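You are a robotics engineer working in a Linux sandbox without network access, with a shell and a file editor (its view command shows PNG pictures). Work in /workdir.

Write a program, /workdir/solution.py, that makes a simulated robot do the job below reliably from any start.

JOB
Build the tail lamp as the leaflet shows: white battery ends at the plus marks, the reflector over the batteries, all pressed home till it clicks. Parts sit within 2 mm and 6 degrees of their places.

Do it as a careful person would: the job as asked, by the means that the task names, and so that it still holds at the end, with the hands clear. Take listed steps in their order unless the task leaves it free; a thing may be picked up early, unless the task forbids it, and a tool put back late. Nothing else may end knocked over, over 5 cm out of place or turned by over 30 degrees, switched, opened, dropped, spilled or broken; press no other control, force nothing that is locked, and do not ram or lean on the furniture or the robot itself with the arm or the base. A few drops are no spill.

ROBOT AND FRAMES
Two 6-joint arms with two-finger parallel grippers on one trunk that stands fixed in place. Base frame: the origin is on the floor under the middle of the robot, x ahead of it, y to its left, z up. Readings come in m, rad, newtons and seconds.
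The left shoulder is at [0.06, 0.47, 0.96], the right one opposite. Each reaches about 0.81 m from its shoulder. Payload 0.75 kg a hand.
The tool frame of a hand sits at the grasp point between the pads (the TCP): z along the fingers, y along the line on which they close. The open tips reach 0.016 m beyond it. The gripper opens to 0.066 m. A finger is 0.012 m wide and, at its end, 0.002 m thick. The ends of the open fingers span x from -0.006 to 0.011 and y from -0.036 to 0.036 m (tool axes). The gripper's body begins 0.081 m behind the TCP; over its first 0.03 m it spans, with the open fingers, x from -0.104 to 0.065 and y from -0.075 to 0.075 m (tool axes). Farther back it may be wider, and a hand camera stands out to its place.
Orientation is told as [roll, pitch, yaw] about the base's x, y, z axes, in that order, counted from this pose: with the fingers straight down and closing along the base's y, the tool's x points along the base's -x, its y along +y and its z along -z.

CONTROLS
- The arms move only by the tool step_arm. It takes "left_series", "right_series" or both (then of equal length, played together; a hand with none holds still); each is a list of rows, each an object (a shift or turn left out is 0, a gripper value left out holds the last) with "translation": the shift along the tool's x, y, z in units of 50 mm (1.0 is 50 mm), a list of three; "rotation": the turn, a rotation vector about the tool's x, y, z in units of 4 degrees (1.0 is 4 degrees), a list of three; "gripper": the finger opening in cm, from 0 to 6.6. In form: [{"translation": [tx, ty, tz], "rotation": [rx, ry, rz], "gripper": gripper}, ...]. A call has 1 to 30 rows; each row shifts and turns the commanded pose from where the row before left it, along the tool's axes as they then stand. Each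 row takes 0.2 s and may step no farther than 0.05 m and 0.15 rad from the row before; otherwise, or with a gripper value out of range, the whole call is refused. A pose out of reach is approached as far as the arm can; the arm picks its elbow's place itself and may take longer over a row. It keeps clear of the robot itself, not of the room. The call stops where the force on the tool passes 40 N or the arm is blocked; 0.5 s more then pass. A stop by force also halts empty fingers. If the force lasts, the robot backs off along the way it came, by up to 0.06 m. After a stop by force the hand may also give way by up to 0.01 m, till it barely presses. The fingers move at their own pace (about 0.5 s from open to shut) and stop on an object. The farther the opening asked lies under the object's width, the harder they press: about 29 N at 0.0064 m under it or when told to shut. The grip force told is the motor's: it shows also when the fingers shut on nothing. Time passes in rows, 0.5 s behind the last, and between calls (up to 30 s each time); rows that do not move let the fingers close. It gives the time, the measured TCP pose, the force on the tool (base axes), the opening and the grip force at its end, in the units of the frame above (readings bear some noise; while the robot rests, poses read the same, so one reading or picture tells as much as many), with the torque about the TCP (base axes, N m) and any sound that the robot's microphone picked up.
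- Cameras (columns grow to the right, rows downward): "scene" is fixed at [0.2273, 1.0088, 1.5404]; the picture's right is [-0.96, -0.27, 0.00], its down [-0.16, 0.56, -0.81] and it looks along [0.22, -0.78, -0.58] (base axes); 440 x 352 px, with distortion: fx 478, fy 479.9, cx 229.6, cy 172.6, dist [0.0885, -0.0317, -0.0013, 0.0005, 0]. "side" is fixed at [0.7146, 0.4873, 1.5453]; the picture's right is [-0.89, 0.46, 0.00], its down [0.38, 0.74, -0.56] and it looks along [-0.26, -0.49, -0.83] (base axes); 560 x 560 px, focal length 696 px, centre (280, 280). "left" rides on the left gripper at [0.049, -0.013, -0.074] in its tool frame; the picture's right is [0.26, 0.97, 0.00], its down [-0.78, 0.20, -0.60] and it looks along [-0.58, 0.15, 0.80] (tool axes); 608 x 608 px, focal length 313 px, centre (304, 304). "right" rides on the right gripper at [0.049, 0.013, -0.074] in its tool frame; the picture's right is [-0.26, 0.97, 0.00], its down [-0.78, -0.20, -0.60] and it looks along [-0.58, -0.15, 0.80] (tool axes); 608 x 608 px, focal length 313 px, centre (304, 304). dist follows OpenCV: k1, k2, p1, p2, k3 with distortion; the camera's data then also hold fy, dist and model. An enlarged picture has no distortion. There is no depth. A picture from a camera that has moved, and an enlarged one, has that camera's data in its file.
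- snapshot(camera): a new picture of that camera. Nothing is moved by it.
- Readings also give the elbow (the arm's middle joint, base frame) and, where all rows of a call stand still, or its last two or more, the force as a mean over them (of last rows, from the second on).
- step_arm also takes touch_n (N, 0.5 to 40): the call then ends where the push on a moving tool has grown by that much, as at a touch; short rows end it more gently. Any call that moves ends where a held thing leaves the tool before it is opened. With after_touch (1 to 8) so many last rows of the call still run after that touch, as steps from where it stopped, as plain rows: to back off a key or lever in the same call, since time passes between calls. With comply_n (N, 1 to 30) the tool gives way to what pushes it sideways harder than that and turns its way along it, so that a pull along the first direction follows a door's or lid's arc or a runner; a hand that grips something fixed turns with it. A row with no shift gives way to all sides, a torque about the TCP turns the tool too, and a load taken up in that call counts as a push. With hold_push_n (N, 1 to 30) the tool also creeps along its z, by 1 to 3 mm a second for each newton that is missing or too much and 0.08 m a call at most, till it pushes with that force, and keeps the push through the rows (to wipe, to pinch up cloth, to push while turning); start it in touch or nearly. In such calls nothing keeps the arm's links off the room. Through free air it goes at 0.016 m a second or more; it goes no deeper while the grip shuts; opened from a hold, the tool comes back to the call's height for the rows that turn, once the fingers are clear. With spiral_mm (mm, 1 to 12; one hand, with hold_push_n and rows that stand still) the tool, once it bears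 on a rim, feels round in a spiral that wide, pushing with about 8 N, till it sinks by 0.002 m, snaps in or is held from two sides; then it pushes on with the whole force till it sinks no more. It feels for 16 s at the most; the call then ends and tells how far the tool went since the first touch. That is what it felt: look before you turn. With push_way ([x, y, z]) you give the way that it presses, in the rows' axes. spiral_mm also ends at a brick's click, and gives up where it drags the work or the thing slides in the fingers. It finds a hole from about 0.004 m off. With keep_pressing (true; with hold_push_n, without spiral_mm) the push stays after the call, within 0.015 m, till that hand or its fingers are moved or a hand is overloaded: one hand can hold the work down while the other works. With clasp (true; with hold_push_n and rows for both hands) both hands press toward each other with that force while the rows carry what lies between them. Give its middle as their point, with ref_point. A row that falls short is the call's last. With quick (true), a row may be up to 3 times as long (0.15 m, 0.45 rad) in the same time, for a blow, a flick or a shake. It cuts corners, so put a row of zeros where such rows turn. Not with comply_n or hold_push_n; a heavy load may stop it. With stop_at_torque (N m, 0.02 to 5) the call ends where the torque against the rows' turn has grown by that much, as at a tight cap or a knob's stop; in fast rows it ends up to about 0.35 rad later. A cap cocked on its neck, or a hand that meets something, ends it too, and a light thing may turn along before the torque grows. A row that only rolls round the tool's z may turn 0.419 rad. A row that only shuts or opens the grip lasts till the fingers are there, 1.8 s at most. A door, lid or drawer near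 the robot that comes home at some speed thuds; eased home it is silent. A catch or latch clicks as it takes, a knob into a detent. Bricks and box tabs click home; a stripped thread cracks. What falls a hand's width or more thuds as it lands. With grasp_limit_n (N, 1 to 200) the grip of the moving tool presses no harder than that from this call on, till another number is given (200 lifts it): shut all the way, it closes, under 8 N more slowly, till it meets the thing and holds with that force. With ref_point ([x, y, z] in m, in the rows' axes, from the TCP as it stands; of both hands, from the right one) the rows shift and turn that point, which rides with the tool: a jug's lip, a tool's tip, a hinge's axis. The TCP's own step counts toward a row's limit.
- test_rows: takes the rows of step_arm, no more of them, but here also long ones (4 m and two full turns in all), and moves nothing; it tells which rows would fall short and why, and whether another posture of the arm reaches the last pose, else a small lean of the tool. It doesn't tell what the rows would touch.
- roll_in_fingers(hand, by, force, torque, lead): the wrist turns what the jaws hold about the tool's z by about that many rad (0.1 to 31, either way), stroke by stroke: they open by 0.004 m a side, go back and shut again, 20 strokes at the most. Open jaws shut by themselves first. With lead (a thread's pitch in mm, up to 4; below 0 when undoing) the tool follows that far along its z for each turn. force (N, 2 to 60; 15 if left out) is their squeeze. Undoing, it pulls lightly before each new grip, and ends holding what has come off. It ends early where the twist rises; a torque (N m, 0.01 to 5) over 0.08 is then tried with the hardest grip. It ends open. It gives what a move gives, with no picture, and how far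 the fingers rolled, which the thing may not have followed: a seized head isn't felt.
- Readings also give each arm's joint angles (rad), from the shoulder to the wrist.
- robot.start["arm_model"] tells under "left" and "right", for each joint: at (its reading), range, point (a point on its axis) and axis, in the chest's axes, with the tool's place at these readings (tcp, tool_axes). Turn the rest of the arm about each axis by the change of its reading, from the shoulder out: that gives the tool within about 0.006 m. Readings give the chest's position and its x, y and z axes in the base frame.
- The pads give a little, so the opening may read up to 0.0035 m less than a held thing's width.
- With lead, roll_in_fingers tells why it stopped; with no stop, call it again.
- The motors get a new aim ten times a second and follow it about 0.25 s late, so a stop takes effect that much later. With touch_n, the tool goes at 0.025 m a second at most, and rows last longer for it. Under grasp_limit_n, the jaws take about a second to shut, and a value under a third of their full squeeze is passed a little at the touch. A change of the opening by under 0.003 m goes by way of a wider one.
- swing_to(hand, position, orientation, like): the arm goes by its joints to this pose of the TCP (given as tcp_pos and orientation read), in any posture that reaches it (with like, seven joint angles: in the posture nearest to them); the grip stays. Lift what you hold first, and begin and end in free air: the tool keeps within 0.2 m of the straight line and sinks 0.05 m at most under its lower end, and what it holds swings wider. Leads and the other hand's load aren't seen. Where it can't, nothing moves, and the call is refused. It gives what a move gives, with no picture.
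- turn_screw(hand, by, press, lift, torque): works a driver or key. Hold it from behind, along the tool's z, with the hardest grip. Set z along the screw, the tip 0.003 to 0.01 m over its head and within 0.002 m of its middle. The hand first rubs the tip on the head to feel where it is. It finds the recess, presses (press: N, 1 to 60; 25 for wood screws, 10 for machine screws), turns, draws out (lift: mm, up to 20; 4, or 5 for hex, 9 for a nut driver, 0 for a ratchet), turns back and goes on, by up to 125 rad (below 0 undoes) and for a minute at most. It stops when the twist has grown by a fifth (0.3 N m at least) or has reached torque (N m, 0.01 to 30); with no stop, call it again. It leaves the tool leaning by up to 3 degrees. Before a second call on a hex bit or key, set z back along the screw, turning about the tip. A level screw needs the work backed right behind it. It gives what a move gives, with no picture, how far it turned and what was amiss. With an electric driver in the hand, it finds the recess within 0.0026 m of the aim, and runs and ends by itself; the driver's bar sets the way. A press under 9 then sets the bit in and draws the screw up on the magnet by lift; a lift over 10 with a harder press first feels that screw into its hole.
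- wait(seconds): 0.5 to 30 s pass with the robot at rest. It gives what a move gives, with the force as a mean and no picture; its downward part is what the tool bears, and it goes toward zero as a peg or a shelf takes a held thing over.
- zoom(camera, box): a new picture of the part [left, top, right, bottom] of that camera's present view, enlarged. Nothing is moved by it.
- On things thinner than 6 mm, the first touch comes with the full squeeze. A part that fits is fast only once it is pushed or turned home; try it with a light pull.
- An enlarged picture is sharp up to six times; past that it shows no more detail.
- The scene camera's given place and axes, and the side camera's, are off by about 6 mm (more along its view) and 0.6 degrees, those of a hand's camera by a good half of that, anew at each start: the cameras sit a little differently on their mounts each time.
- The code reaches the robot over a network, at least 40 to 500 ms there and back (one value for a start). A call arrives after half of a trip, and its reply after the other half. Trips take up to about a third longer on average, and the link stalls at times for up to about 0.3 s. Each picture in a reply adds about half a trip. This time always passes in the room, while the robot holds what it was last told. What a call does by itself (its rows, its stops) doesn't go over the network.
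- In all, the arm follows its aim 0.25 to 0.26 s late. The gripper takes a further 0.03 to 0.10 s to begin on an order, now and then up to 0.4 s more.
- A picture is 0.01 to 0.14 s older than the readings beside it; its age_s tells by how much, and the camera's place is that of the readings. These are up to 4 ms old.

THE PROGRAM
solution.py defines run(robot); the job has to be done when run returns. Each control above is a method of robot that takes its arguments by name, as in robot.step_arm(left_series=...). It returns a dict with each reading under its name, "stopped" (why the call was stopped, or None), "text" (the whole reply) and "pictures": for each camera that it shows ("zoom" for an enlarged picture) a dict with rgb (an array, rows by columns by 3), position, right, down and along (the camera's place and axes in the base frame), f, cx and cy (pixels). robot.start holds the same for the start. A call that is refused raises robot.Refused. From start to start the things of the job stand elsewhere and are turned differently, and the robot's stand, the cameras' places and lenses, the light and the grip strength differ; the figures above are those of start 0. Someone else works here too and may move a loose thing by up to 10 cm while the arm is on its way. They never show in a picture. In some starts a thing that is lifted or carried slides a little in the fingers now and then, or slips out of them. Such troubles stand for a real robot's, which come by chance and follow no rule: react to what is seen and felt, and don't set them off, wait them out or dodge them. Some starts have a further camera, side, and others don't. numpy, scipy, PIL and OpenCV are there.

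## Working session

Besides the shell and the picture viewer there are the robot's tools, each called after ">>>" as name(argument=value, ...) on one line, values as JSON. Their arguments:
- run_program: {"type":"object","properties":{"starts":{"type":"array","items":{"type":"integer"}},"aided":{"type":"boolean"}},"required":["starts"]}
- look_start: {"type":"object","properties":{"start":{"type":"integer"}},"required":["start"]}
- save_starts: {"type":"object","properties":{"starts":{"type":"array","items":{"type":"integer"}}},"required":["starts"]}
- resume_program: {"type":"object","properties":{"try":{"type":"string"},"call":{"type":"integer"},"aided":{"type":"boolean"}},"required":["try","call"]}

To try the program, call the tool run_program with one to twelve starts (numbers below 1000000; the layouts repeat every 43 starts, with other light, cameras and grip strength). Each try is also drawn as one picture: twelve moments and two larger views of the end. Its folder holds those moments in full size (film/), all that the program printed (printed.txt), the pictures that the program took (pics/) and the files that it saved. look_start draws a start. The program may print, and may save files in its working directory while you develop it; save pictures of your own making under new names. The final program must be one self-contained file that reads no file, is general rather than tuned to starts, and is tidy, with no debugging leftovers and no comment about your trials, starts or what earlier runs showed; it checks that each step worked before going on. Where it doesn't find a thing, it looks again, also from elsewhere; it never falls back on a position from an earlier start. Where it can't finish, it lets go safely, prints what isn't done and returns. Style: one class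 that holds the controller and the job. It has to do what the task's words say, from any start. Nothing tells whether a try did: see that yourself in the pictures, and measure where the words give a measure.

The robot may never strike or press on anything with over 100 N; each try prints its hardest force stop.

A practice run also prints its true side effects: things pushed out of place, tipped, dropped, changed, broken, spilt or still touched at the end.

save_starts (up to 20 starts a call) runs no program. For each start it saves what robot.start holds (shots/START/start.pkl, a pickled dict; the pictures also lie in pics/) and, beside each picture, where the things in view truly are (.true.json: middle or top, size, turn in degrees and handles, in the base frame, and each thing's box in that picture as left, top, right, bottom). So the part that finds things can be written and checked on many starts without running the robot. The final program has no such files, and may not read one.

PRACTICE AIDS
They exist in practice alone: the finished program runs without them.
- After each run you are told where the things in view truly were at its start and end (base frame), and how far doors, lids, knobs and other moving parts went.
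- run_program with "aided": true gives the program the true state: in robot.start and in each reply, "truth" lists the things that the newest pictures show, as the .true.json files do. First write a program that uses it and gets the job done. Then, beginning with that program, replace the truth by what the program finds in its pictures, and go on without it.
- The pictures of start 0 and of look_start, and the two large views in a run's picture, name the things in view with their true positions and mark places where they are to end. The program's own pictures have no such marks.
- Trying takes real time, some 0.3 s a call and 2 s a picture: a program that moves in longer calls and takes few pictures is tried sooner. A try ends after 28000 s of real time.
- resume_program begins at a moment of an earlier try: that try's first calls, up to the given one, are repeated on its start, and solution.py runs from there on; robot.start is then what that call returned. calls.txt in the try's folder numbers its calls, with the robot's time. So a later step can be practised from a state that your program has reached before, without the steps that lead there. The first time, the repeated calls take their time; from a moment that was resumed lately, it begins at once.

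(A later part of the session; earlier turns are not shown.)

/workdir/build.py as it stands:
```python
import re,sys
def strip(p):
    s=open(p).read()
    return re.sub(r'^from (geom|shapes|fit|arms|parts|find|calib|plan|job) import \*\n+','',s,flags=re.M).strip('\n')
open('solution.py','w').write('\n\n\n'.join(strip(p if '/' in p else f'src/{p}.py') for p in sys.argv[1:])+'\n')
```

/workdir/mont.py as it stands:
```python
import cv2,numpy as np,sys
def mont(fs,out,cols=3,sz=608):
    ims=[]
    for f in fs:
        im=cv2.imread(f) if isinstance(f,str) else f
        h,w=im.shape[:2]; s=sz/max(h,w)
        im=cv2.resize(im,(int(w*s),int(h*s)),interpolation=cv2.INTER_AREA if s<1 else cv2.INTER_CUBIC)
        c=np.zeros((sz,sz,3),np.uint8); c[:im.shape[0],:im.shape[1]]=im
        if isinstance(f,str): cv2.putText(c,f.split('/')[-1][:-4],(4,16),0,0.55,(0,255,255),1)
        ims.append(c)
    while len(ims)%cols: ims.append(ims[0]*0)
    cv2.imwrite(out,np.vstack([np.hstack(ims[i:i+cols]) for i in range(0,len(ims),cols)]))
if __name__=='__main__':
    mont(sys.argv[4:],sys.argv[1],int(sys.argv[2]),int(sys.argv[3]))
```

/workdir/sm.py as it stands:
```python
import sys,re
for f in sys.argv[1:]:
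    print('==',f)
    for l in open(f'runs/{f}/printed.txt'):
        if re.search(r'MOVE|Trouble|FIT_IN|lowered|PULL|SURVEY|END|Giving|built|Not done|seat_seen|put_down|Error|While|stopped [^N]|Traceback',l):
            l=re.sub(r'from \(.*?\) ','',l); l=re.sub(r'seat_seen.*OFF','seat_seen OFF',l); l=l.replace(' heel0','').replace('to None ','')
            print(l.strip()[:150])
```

```bash
cd /workdir; python3 sm.py 021_start1 021_start5 021_start11 021_start0
```

```text
== 021_start1
53 SURVEY base(440 3 739.5 179°) battery(326 -59 757.1 88°) battery(282 -58 757.4 -91°) circuit board(435 187 756.9 -64°) mirror block(599 20 740.4 94
53 MOVE base left x15 yaw0 lean16 w58 to (304 36 739.6 0°) clock 114.7
Trouble: the fingers didn't get round the base.
70 MOVE base left x0 yaw0 lean16 w58 to (304 36 740.0 0°) clock 181.4
86  put_down (304 36 740.0 0°)
98 MOVE battery right x0 yaw180 lean8 w14 clock 250.4
124   lowered [-0.4 -0.   4.1]
130  FIT_IN None clicks 1 clock 334.0
130 MOVE battery right x0 yaw0 lean-0 w14 clock 334.0
155   lowered [-0.4 -0.   5.4]
162  FIT_IN None clicks 2 clock 409.6
162 MOVE circuit board left x0 yaw180 lean-0 w38 clock 409.6
187   lowered [-0.1 -0.3  1.5]
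193  FIT_IN None clicks 3 clock 485.5
195 PULL mirror block left x0 yaw60 lean46 w0 (598 18 739.9 94°) (501 46 739.6 94°)
204 MOVE mirror block left x0 yaw180 lean24 w37 clock 514.5
236   lowered [-0.1 -0.6  0.2]
243   seat_seen OFF [-0.1 -0.4  0.1  0.  -0.1  1.3]
243  FIT_IN None clicks 3 clock 598.8
243 MOVE seal left x0 yaw180 lean-0 w58 clock 598.8
268   lowered [0.9 0.2 4.7]
279   lowered [ 0.2 -1.4  6.5]
288   lowered [ 0.2 -0.5  3.3]
295   seat_seen OFF [ 0.4 -0.4  0.3  0.1  0.   0.1]
295  FIT_IN None clicks 3 clock 719.5
295 MOVE lens right x0 yaw180 lean8 w58 clock 719.5
326   lowered [ 0.1 -1.1  1.3]
332  FIT_IN None clicks 4 clock 823.9
332 MOVE reflector left x0 yaw180 lean-0 w44 clock 823.9
357   lowered [-0.3  0.5  1.7]
363  FIT_IN None clicks 5 clock 894.6
The lamp is built.
364 END clock 899.5
== 021_start5
56 SURVEY base(601 100 736.2 91°) battery(484 -148 753.7 73°) battery(441 -135 754.4 -107°) circuit board(389 252 753.8 -86°) mirror block(496 114 735
56 MOVE base left x53 yaw90 lean24 w2 to (403 21 736.4 60°) clock 156.1
78  put_down (403 21 736.4 60°)
88 MOVE battery right x0 yaw180 lean8 w14 clock 268.7
111   lowered [-0.6 -0.1  5. ]
117  FIT_IN None clicks 1 clock 347.7
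117 MOVE battery right x0 yaw180 lean8 w14 clock 347.7
142   lowered [-0.6 -0.   2.2]
147  FIT_IN None clicks 2 clock 426.5
147 MOVE circuit board left x0 yaw180 lean-0 w38 clock 426.5
173   lowered [-0.1  0.5  1.4]
179  FIT_IN None clicks 3 clock 519.0
179 MOVE mirror block left x0 yaw90 lean-0 w22 clock 519.0
212   lowered [-0.  -0.4  1.2]
219   seat_seen OFF [-0.3 -0.4  0.1  0.  -0.   0.3]
219  FIT_IN None clicks 3 clock 625.1
219 MOVE seal left x0 yaw0 lean8 w58 clock 625.1
242   lowered [-1.3 -0.   5.1]
277   lowered [0.5 0.1 3.6]
284   seat_seen OFF [ 0.7 -0.4  0.3 -0.1 -0.   0. ]
284  FIT_IN None clicks 3 clock 811.6
287 PULL lens right x0 yaw-60 lean28 w0 (600 -121 734.9 -83°) (557 -108 734.9 -83°)
295 MOVE lens right x32 yaw0 lean32 w58 to (478 -39 736.0 160°) clock 851.3
304  put_down (478 -39 736.0 160°)
314 MOVE lens left x18 yaw0 lean32 w58 clock 905.7
370   lowered [-0.1  0.8  1.5]
376  FIT_IN None clicks 4 clock 1090.3
376 MOVE reflector left x0 yaw90 lean8 w52 clock 1090.3
402   lowered [-0.2 -0.   1.1]
408  FIT_IN None clicks 5 clock 1175.9
The lamp is built.
409 END clock 1182.1
== 021_start11
54 SURVEY base(439 -3 739.4 -91°) battery(346 -164 757.5 -90°) battery(391 -164 756.7 90°) circuit board(354 198 756.7 -65°) mirror block(354 -12 739.
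54 MOVE base left x-15 yaw180 lean16 w58 to (419 53 739.5 40°) clock 113.2
Trouble: the fingers didn't get round the base.
75 MOVE base left x0 yaw180 lean16 w58 to (419 53 738.4 40°) clock 185.5
Trouble: the fingers didn't get round the base.
86 MOVE base left x-30 yaw180 lean8 w58 to (419 53 738.4 40°) clock 211.3
Trouble: the fingers didn't get round the base.
94 MOVE base left x0 yaw0 lean-16 w58 to (419 53 740.0 40°) clock 228.4
107  put_down (419 53 740.0 40°)
117 MOVE battery right x0 yaw180 lean16 w14 clock 288.3
147   lowered [-0.5 -0.   5.4]
153  FIT_IN None clicks 1 clock 371.2
153 MOVE battery right x0 yaw180 lean16 w14 clock 371.2
173   lowered [-0.7 -0.1  5.5]
180  FIT_IN None clicks 2 clock 424.9
180 MOVE circuit board left x0 yaw180 lean-0 w38 clock 424.9
214   lowered [ 0.1 -0.5  3.7]
224   lowered [0.1 0.2 1.5]
230  FIT_IN None clicks 3 clock 528.6
230 MOVE mirror block left x0 yaw90 lean8 w22 clock 528.6
249   lowered [ 0.2 -0.4  1.4]
256   seat_seen OFF [-0.2  0.1  0.1 -0.  -0.   0.2]
256  FIT_IN None clicks 3 clock 580.4
256 MOVE seal left x0 yaw0 lean-0 w58 clock 580.4
280   lowered [-0.2  0.2  2.1]
287   seat_seen OFF [-0.4  0.3  0.3 -0.1  0.   0.1]
287  FIT_IN None clicks 3 clock 652.4
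287 MOVE lens right x-18 yaw180 lean16 w58 clock 652.4
310   lowered [-0.1  0.   1.2]
316  FIT_IN None clicks 4 clock 726.0
316 MOVE reflector left x0 yaw0 lean-0 w44 clock 726.0
343   lowered [0.1 0.7 2. ]
349  FIT_IN None clicks 5 clock 796.3
The lamp is built.
350 END clock 802.1
== 021_start0
47 SURVEY base(580 87 735.9 -177°) battery(375 10 753.4 -113°) battery(416 -9 753.9 66°) circuit board(395 271 753.6 -110°) mirror block(433 -161 737.
47 MOVE base left x30 yaw0 lean24 w58 to (424 88 736.3 160°) clock 109.4
58  put_down (424 88 736.3 160°)
67 MOVE battery left x0 yaw0 lean-0 w14 clock 179.9
96   lowered [-0.3  0.4  5.1]
103  FIT_IN None clicks 1 clock 269.0
103 MOVE battery left x0 yaw0 lean16 w14 clock 269.0
125   lowered [-0.   0.2  5.6]
132  FIT_IN None clicks 2 clock 335.1
132 MOVE circuit board left x0 yaw-90 lean-0 w38 clock 335.1
158   lowered [ 0.5 -0.3  1.4]
164  FIT_IN None clicks 3 clock 406.5
164 MOVE mirror block right x0 yaw90 lean32 w22 clock 406.5
193   lowered [-0.1 -0.7  8.2]
200   lowered [ 0.1 -1.3  8.4]
208   lowered [-0.2 -2.   8.8]
227   lowered [0.6 0.9 0.3]
234   seat_seen OFF [-0.3 -0.3  0.1  0.   0.   0.5]
234  FIT_IN None clicks 3 clock 563.3
234 MOVE seal left x0 yaw0 lean-0 w58 clock 563.3
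258   lowered [-0.8 -0.1  3.7]
265   seat_seen OFF raised
265  FIT_IN raised clicks 3 clock 648.9
Trouble: the seal is not seen down in its place.
268 MOVE seal left x0 yaw0 lean8 w58 clock 657.5
Trouble: the fingers didn't get round the seal.
281 MOVE seal left x0 yaw180 lean-0 w58 clock 687.4
299  FIT_IN raised clicks 3 clock 746.8
Trouble: the lamp is not where it was.
299  put_down (461 215 755.2 70°)
333 SURVEY base(466 211 755.0 -110°) table 737.5 clock 861.3
333 MOVE seal left x0 yaw180 lean8 w58 clock 861.3
349  FIT_IN raised clicks 3 clock 908.0
Trouble: the lamp is not where it was.
349  put_down (461 215 755.2 70°)
380 SURVEY base(470 213 743.1 70°) table 738.4 clock 1010.6
380 MOVE seal left x0 yaw0 lean-8 w58 clock 1010.6
395  FIT_IN raised clicks 3 clock 1051.7
Trouble: the lamp is not where it was.
395  put_down (461 215 755.2 70°)
425 SURVEY base(467 220 752.9 70°) table 738.7 clock 1146.4
425 MOVE seal left x0 yaw180 lean-8 w58 clock 1146.4
442  FIT_IN raised clicks 3 clock 1205.7
Trouble: the seal can't be made out in the fingers.
442  put_down (461 215 755.2 70°)
451 MOVE seal left x0 yaw180 lean16 w58 clock 1219.7
Trouble: the base is not where it was.
479 SURVEY base(460 205 753.1 -110°) table 739.0 clock 1311.8
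479 MOVE seal left x0 yaw0 lean16 w58 clock 1311.8
Trouble: the seal can't be made out from close by.
Giving up: the seal could not be fitted.
Not done: seal, lens, reflector.
491 END clock 1360.3
```

```bash
cd /workdir; awk '$1>=246 && $1<=300 || $1>=176 && $1<=209' runs/021_start0/printed.txt | cut -c1-250; cd runs/021_start0;  python3 ../../mont.py ../../v/a.png 3 600 d0258_cmp.jpg d0265_seating.jpg $(ls d027*seal.jpg d029*jpg | head -4)
```

```text
 176    grip 0.0 -> 21.0
 178   held 0.53/199[-0.1 -1.2  0.1 -0.4  0.5 -0.1] width 21.0
 181   cmp 0.57/197[ 0.1  0.4 -1.   0.  -0.1 -0. ] 0.38/1122[ 0.5 -0.1 -0.4 -0.2  0.  -0. ] REL [-4.1  0.6 22.7 -0.1 -0.6 -1.2]
 183    home True 2 [ 0.7  2.  -2.3  0.6  0.7  0.2] q3 1.03
 190    home True 6 [ 0.4  0.3 -0.2 -0.  -0.5  0.1] q3 1.03
 191   cmp 0.64/197[ 0.  -0.1 -0.1  0.1 -0.2 -0. ] 0.37/1051[-0.1  0.2 -0.1 -0.  -0.   0. ] REL [-0.4 -1.6 12.2  0.1  0.3 -0.1]
 192       rel [-0.1 -1.   8.3  0.3  0.3 -0.1] F [-0.5  1.4  3.3] want [ 0.  11.6  0.   0.   0.   0. ] got [ 0.4  6.3 -0.   0.4 -3.1 -0.3]
 193   cmp 0.67/197[-0.  -0.  -0.1  0.1 -0.1 -0. ] 0.36/995[-0.  -0.2  0.1 -0.1 -0.  -0.1] REL [-0.1 -0.7  8.2  0.5  0.2 -0. ]
 193   lowered [-0.1 -0.7  8.2]
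 195   cmp 0.64/196[-0.  -0.1 -0.  -0.1 -0.   0. ] 0.36/1026[ 0.3 -0.1 -0.1  0.1  0.   0. ] REL [ 1.   1.2 14.6  0.9 -0.1  0.1]
 197    home True 1 [ 0.   0.1  1.4 -0.3  0.1 -0.2] q3 1.02
 198   cmp 0.64/196[ 0.  -0.   0.  -0.1 -0.  -0. ] 0.36/1011[-0.2 -0.7  0.9 -0.2 -0.  -0. ] REL [ 0.  -0.5  9.7  0.4 -0.1  0.3]
 199       rel [ 0.3 -0.7  7.6  0.4 -0.1  0.5] F [-3.9 -6.3  3.5] want [0.  7.9 0.  0.  0.  0. ] got [ 0.2  4.6 -1.6  2.9 -3.1 -5.4]
 200   cmp 0.65/196[ 0.   0.  -0.   0.1 -0.  -0. ] 0.35/1002[ 0.2  0.5 -0.8  0.   0.   0.1] REL [ 0.1 -1.3  8.4  0.5 -0.1  0.3]
 200   lowered [ 0.1 -1.3  8.4]
 202   cmp 0.63/196[-0. -0. -0. -0.  0.  0.] 0.36/1039[-0.1 -0.2 -0.2  0.2  0.  -0.2] REL [ 0.8 -0.2 15.3  0.5 -0.3  0.7]
 205    home True 2 [-0.3  0.4  0.3 -0.3  0.4 -0.1] q3 1.02
 206   cmp 0.64/196[ 0.  0.  0. -0. -0.  0.] 0.36/1043[ 0.   0.   0.3 -0.  -0.   0.1] REL [ 0.1 -1.5 11.4  0.3 -0.4  0.1]
 207       rel [-0.5 -2.1  8.9  0.2 -0.3  0. ] F [-4.6 -8.8  4.7] want [ 0.  10.5  0.   0.   0.   0. ] got [-0.1  5.8 -1.8 -1.9 -6.6  0.6]
 208   cmp 0.65/196[-0. -0. -0. -0.  0.  0.] 0.36/1012[-0.3 -0.1  0.1 -0.2  0.  -0.1] REL [-0.2 -2.   8.8  0.4 -0.3  0.1]
 208   lowered [-0.2 -2.   8.8]
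 247   held 0.58/560[ 0.1 -0.  -0.1 -0.1  0.1  0.3] width 57.1
 249   cmp 0.55/560[ 0.  -0.  -0.   0.1 -0.   0. ] 0.49/1229[ 0.1  0.   0.1  0.1  0.  -0. ] REL [-2.7 -1.4 24.4  0.2 -0.  -0.2]
 250    home True 1 [ 0.7  1.6  1.9 -0.1  0.3  0.4] q3 1.23
 252   cmp 0.56/560[-0.  0.  0. -0. -0.  0.] 0.49/1279[ 0.2 -0.1 -0.4  0.   0.   0. ] REL [-2.9  1.8 15.  -3.8 -2.  -0.2]
 253       rel [ 0.4 -0.1  6.3 -4.3 -3.  -0.3] F [-6.9  8.8  2.4] want [ 0.  14.3  0.   0.   0.   0. ] got [ 0.1 17.1 -1.  -2.1  2.7 -0.3]
 254       rel [-0.8  0.7  7.6 -4.3 -3.1 -0.4] F [-4.5  5.2  2.2] want [ 0.  -2.3  0.   0.   0.   0. ] got [  0.1   4.  -12.8   1.   10.4  -2.8]
 254    home True 2 [ 0.4  0.3 -0.2  0.6  1.2  0.4] q3 1.11
 255       rel [ 2.1 -1.3  9.8 -4.9 -4.1 -0.4] F [-6.5  5.5  0.6] want [-1.6  0.   0.   0.  17.3  0. ] got [-0.6  0.5 -7.3 -0.7 27.8 -1.4]
 256       rel [ 2.2 -1.5  6.  -5.  -4.5 -0.4] F [-4.3  4.4  4. ] want [ 0.  14.2  0.   0.   0.   0. ] got [ -0.2  12.4 -10.4  -0.1   5.    1.2]
 257       rel [ 0.6 -1.   3.8  0.2  0.6 -0.1] F [ 5.4 -6.5 -0.7] want [ -20.8  -76.4  171.4   50.5 -204.1  -34.2] got [ -19.9  -81.1  166.3   50.3 -205.1  -34.7]
 258   cmp 0.33/554[ 0.3  0.1  0.5 -0.1 -0.1  0.3] 0.41/555[ 0.1 -0.1  1.   2.  -3.  -0.3] 0.49/1053[-2.   1.7  0.1 -0.3 -0.  -0.2] REL [-0.8 -0.1  3.7  0.5  0.6  0.2]
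 258   lowered [-0.8 -0.1  3.7]
 259    bear 10 z 744.1 [-0.2  0.  11.6]
 262    grip 64.0 -> 63.9
 263       tip [422.5  95.9 765.2] F [ 2.4 -2.9 -4.3]
 265   seat_seen 0.55/1319[ 0.5 -1.   0.1  0.1 -0.2 -0.3] 0.71/343[-0.8 -0.4  3.8 -0.  -2.8  0. ] 0.70/349[-0.9 -0.4 -2.2  0.1 -2.9  0. ] OFF raised
 265  FIT_IN raised clicks 3 clock 648.9
 267    grip 71.9 -> 63.9
 268       tip [422.9  96.3 820.3] F [ 2.2 -1.4 -3.9]
 268 MOVE seal left x0 yaw0 lean8 heel0 w58 from (422 96 744.9 157°) to None clock 657.5
 270   sight base far True 0.50/1508[ 0.1  0.3  0.6  0.1 -0.1 -0. ] 0.50/1508[ 0.4  1.7  0.6 -0.1 -0.2  7. ] (421 96 736.7 157°)
 272   sight seal far True 0.54/626[-0.   0.4  0.5 -0.2 -0.  -0.1] 0.42/673[ 3.2 -0.9  0.8  2.  -2.5  2. ] (422 96 745.6 157°)
 274   sight seal near True 0.45/575[ 0.4 -0.2  0.3  1.   1.  -0.3] 0.40/669[ 1.2 -3.2 -6.9 -0.3 -2.8  2. ] (422 96 746.0 157°)
 275    home True 1 [ 0.2  0.4 -0.4  0.4 -0.4 -0.1] q3 1.39
 276       tip [422.2  96.1 745.1] F [-7.3  6.5  2.3]
 277       tip [421.2  97.9 740.3] F [-3.   4.8  1.5]
 280    grip 71.9 -> 63.9
 281       tip [420.4  99.6 769.2] F [ 0.6 -0.9 -4.2]
 281 MOVE seal left x0 yaw180 lean-0 heel0 w58 from (422 96 746.0 -23°) to None clock 687.4
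 284   sight base far True 0.49/1438[ 1.1 -0.4 -0.8  0.1  0.4 -0.1] 0.47/1410[-3.8  2.6 -0.7  0.2 -0.9  6.9] (420 96 735.9 157°)
 287   sight seal far True 0.54/661[ 0.   0.2 -0.6  0.6  0.9  0.3] 0.40/704[-2.4  2.7 -9.3  0.2  1.3  1.8] (422 96 745.5 -23°)
 289   sight seal near True 0.46/598[-0.2  0.1 -0.1 -0.4 -0.9 -0.3] (422 96 745.5 -23°)
 290    home True 1 [ 0.3  0.   0.5 -0.1 -0.   0.4] q3 1.21
 291       tip [420.6  96.9 742.8] F [-6.5  6.   2.5]
 292       tip [421.3  96.  740.6] F [-7.   7.3  3. ]
 294    grip 0.0 -> 57.2
 296   held 0.39/567[-0.1  0.2  0.1 -1.5  0.3 -0.1] 0.39/566[-0.1  0.2  0.1 -1.4  0.3 -0.1] width 57.2
 299   cmp 0.38/568[-0.1  0.   0.  -0.2 -0.2 -0.1] 0.13/1293[ 1.3 -2.   1.6  0.8 -0.3  0. ] 0.13/1293[ 1.3 -2.   1.6  0.8 -0.3  0. ] REL None
 299  FIT_IN raised clicks 3 clock 746.8
 299  put_down (461 215 755.2 70°)
```

View /workdir/v/a.png

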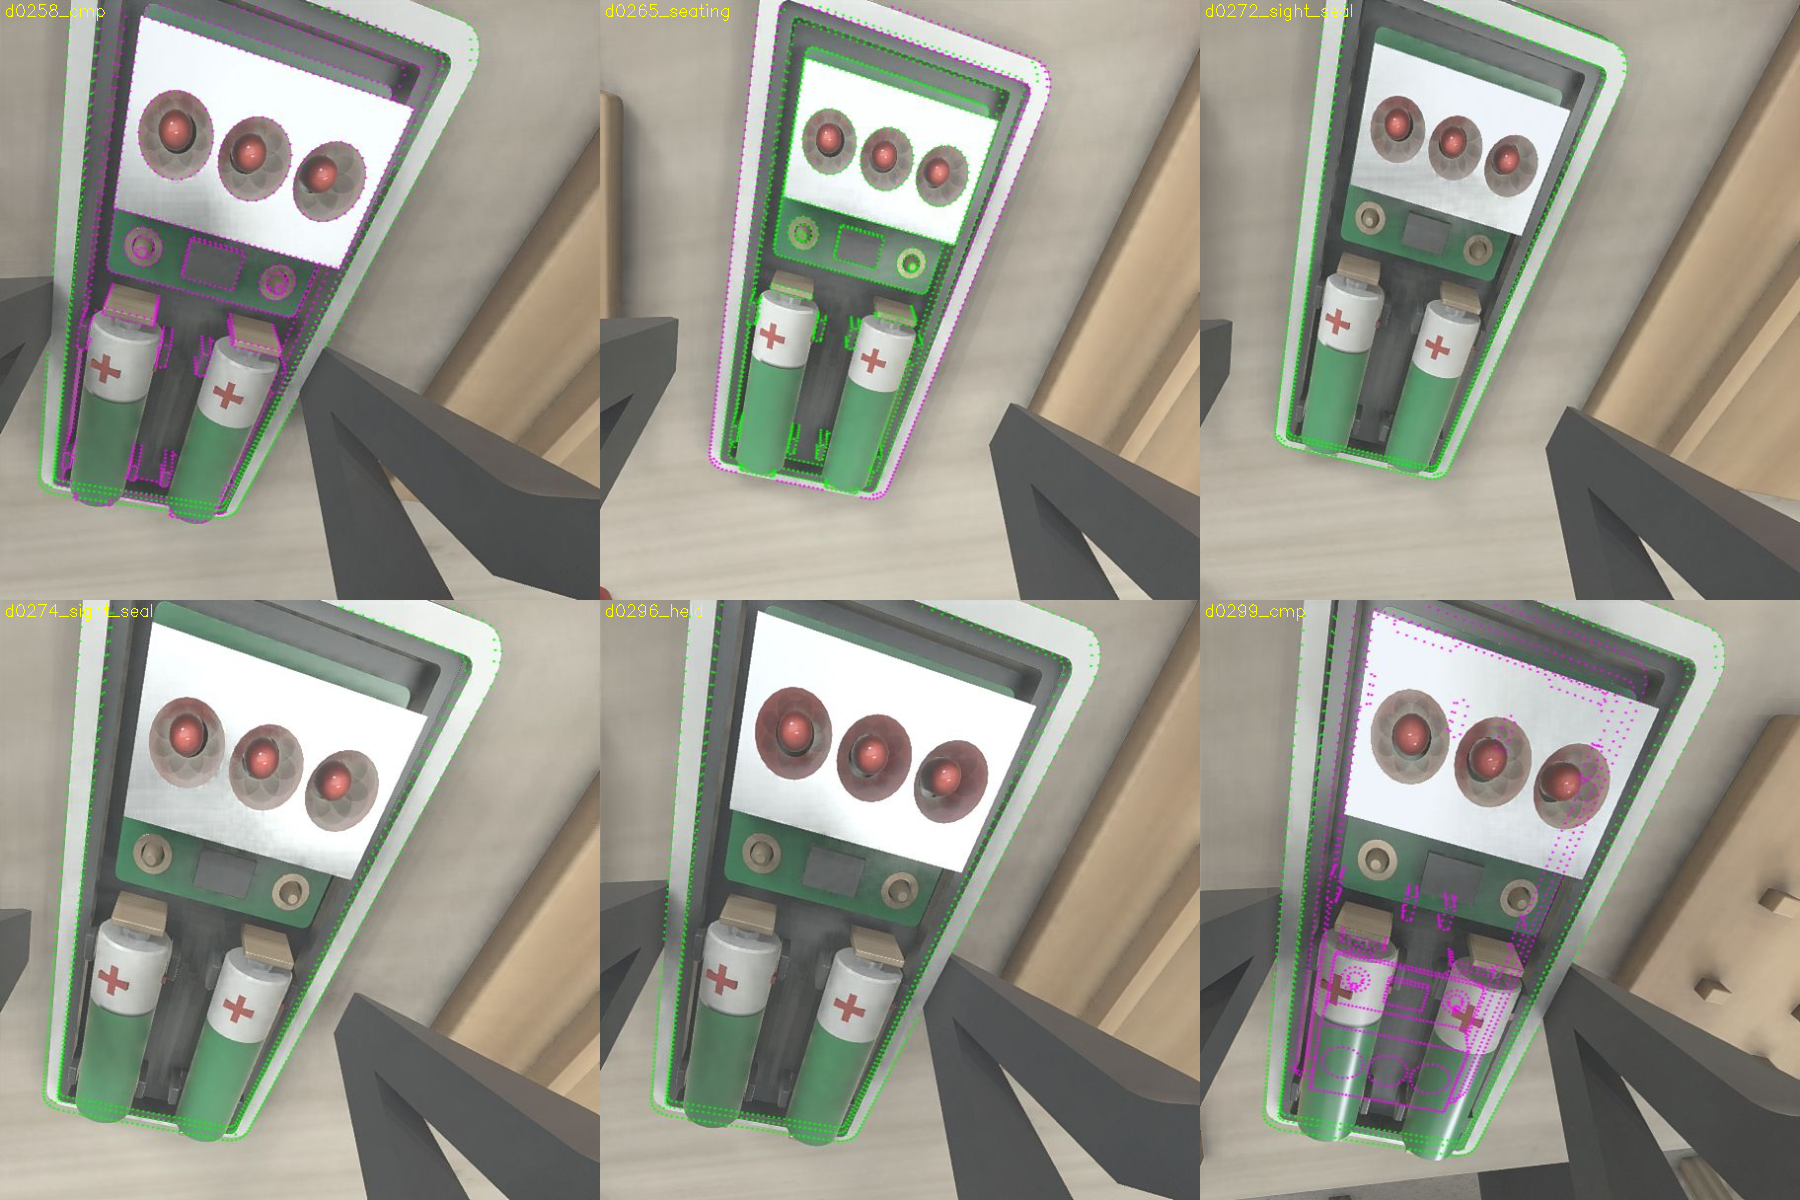

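```bash
cd /workdir && wc -l src/* && cat mk.sh && ls
```

```text
   83 src/arms.py
   65 src/calib.py
   84 src/find.py
  129 src/fit.py
   67 src/geom.py
  811 src/job.py
  124 src/parts.py
  118 src/plan.py
  102 src/shapes.py
 1583 total
#!/bin/bash
cd /workdir && python3 build.py geom shapes fit arms parts find calib plan job "$@" && python3 -c "import solution"
Tall.pkl
Tb.pkl
Tb2.pkl
an1.py
an2.py
build.py
dev.py
exp
fing.pkl
kerr.py
kin.py
lay.py
lst.py
m_base.py
m_base2.py
m_fing.py
m_fing2.py
m_fing3.py
m_fing4.py
m_parts.py
mk.sh
mont.py
pics
reach.py
rect.py
runs
shots
sm.py
solution.py
src
src_v1
src_v2
start0
sv.py
t1.py
t10.py
t11.py
t12.py
t13.py
t14.py
t2.py
t3.py
t4.py
t5.py
t6.py
t7.py
t8.py
t9.py
v
```

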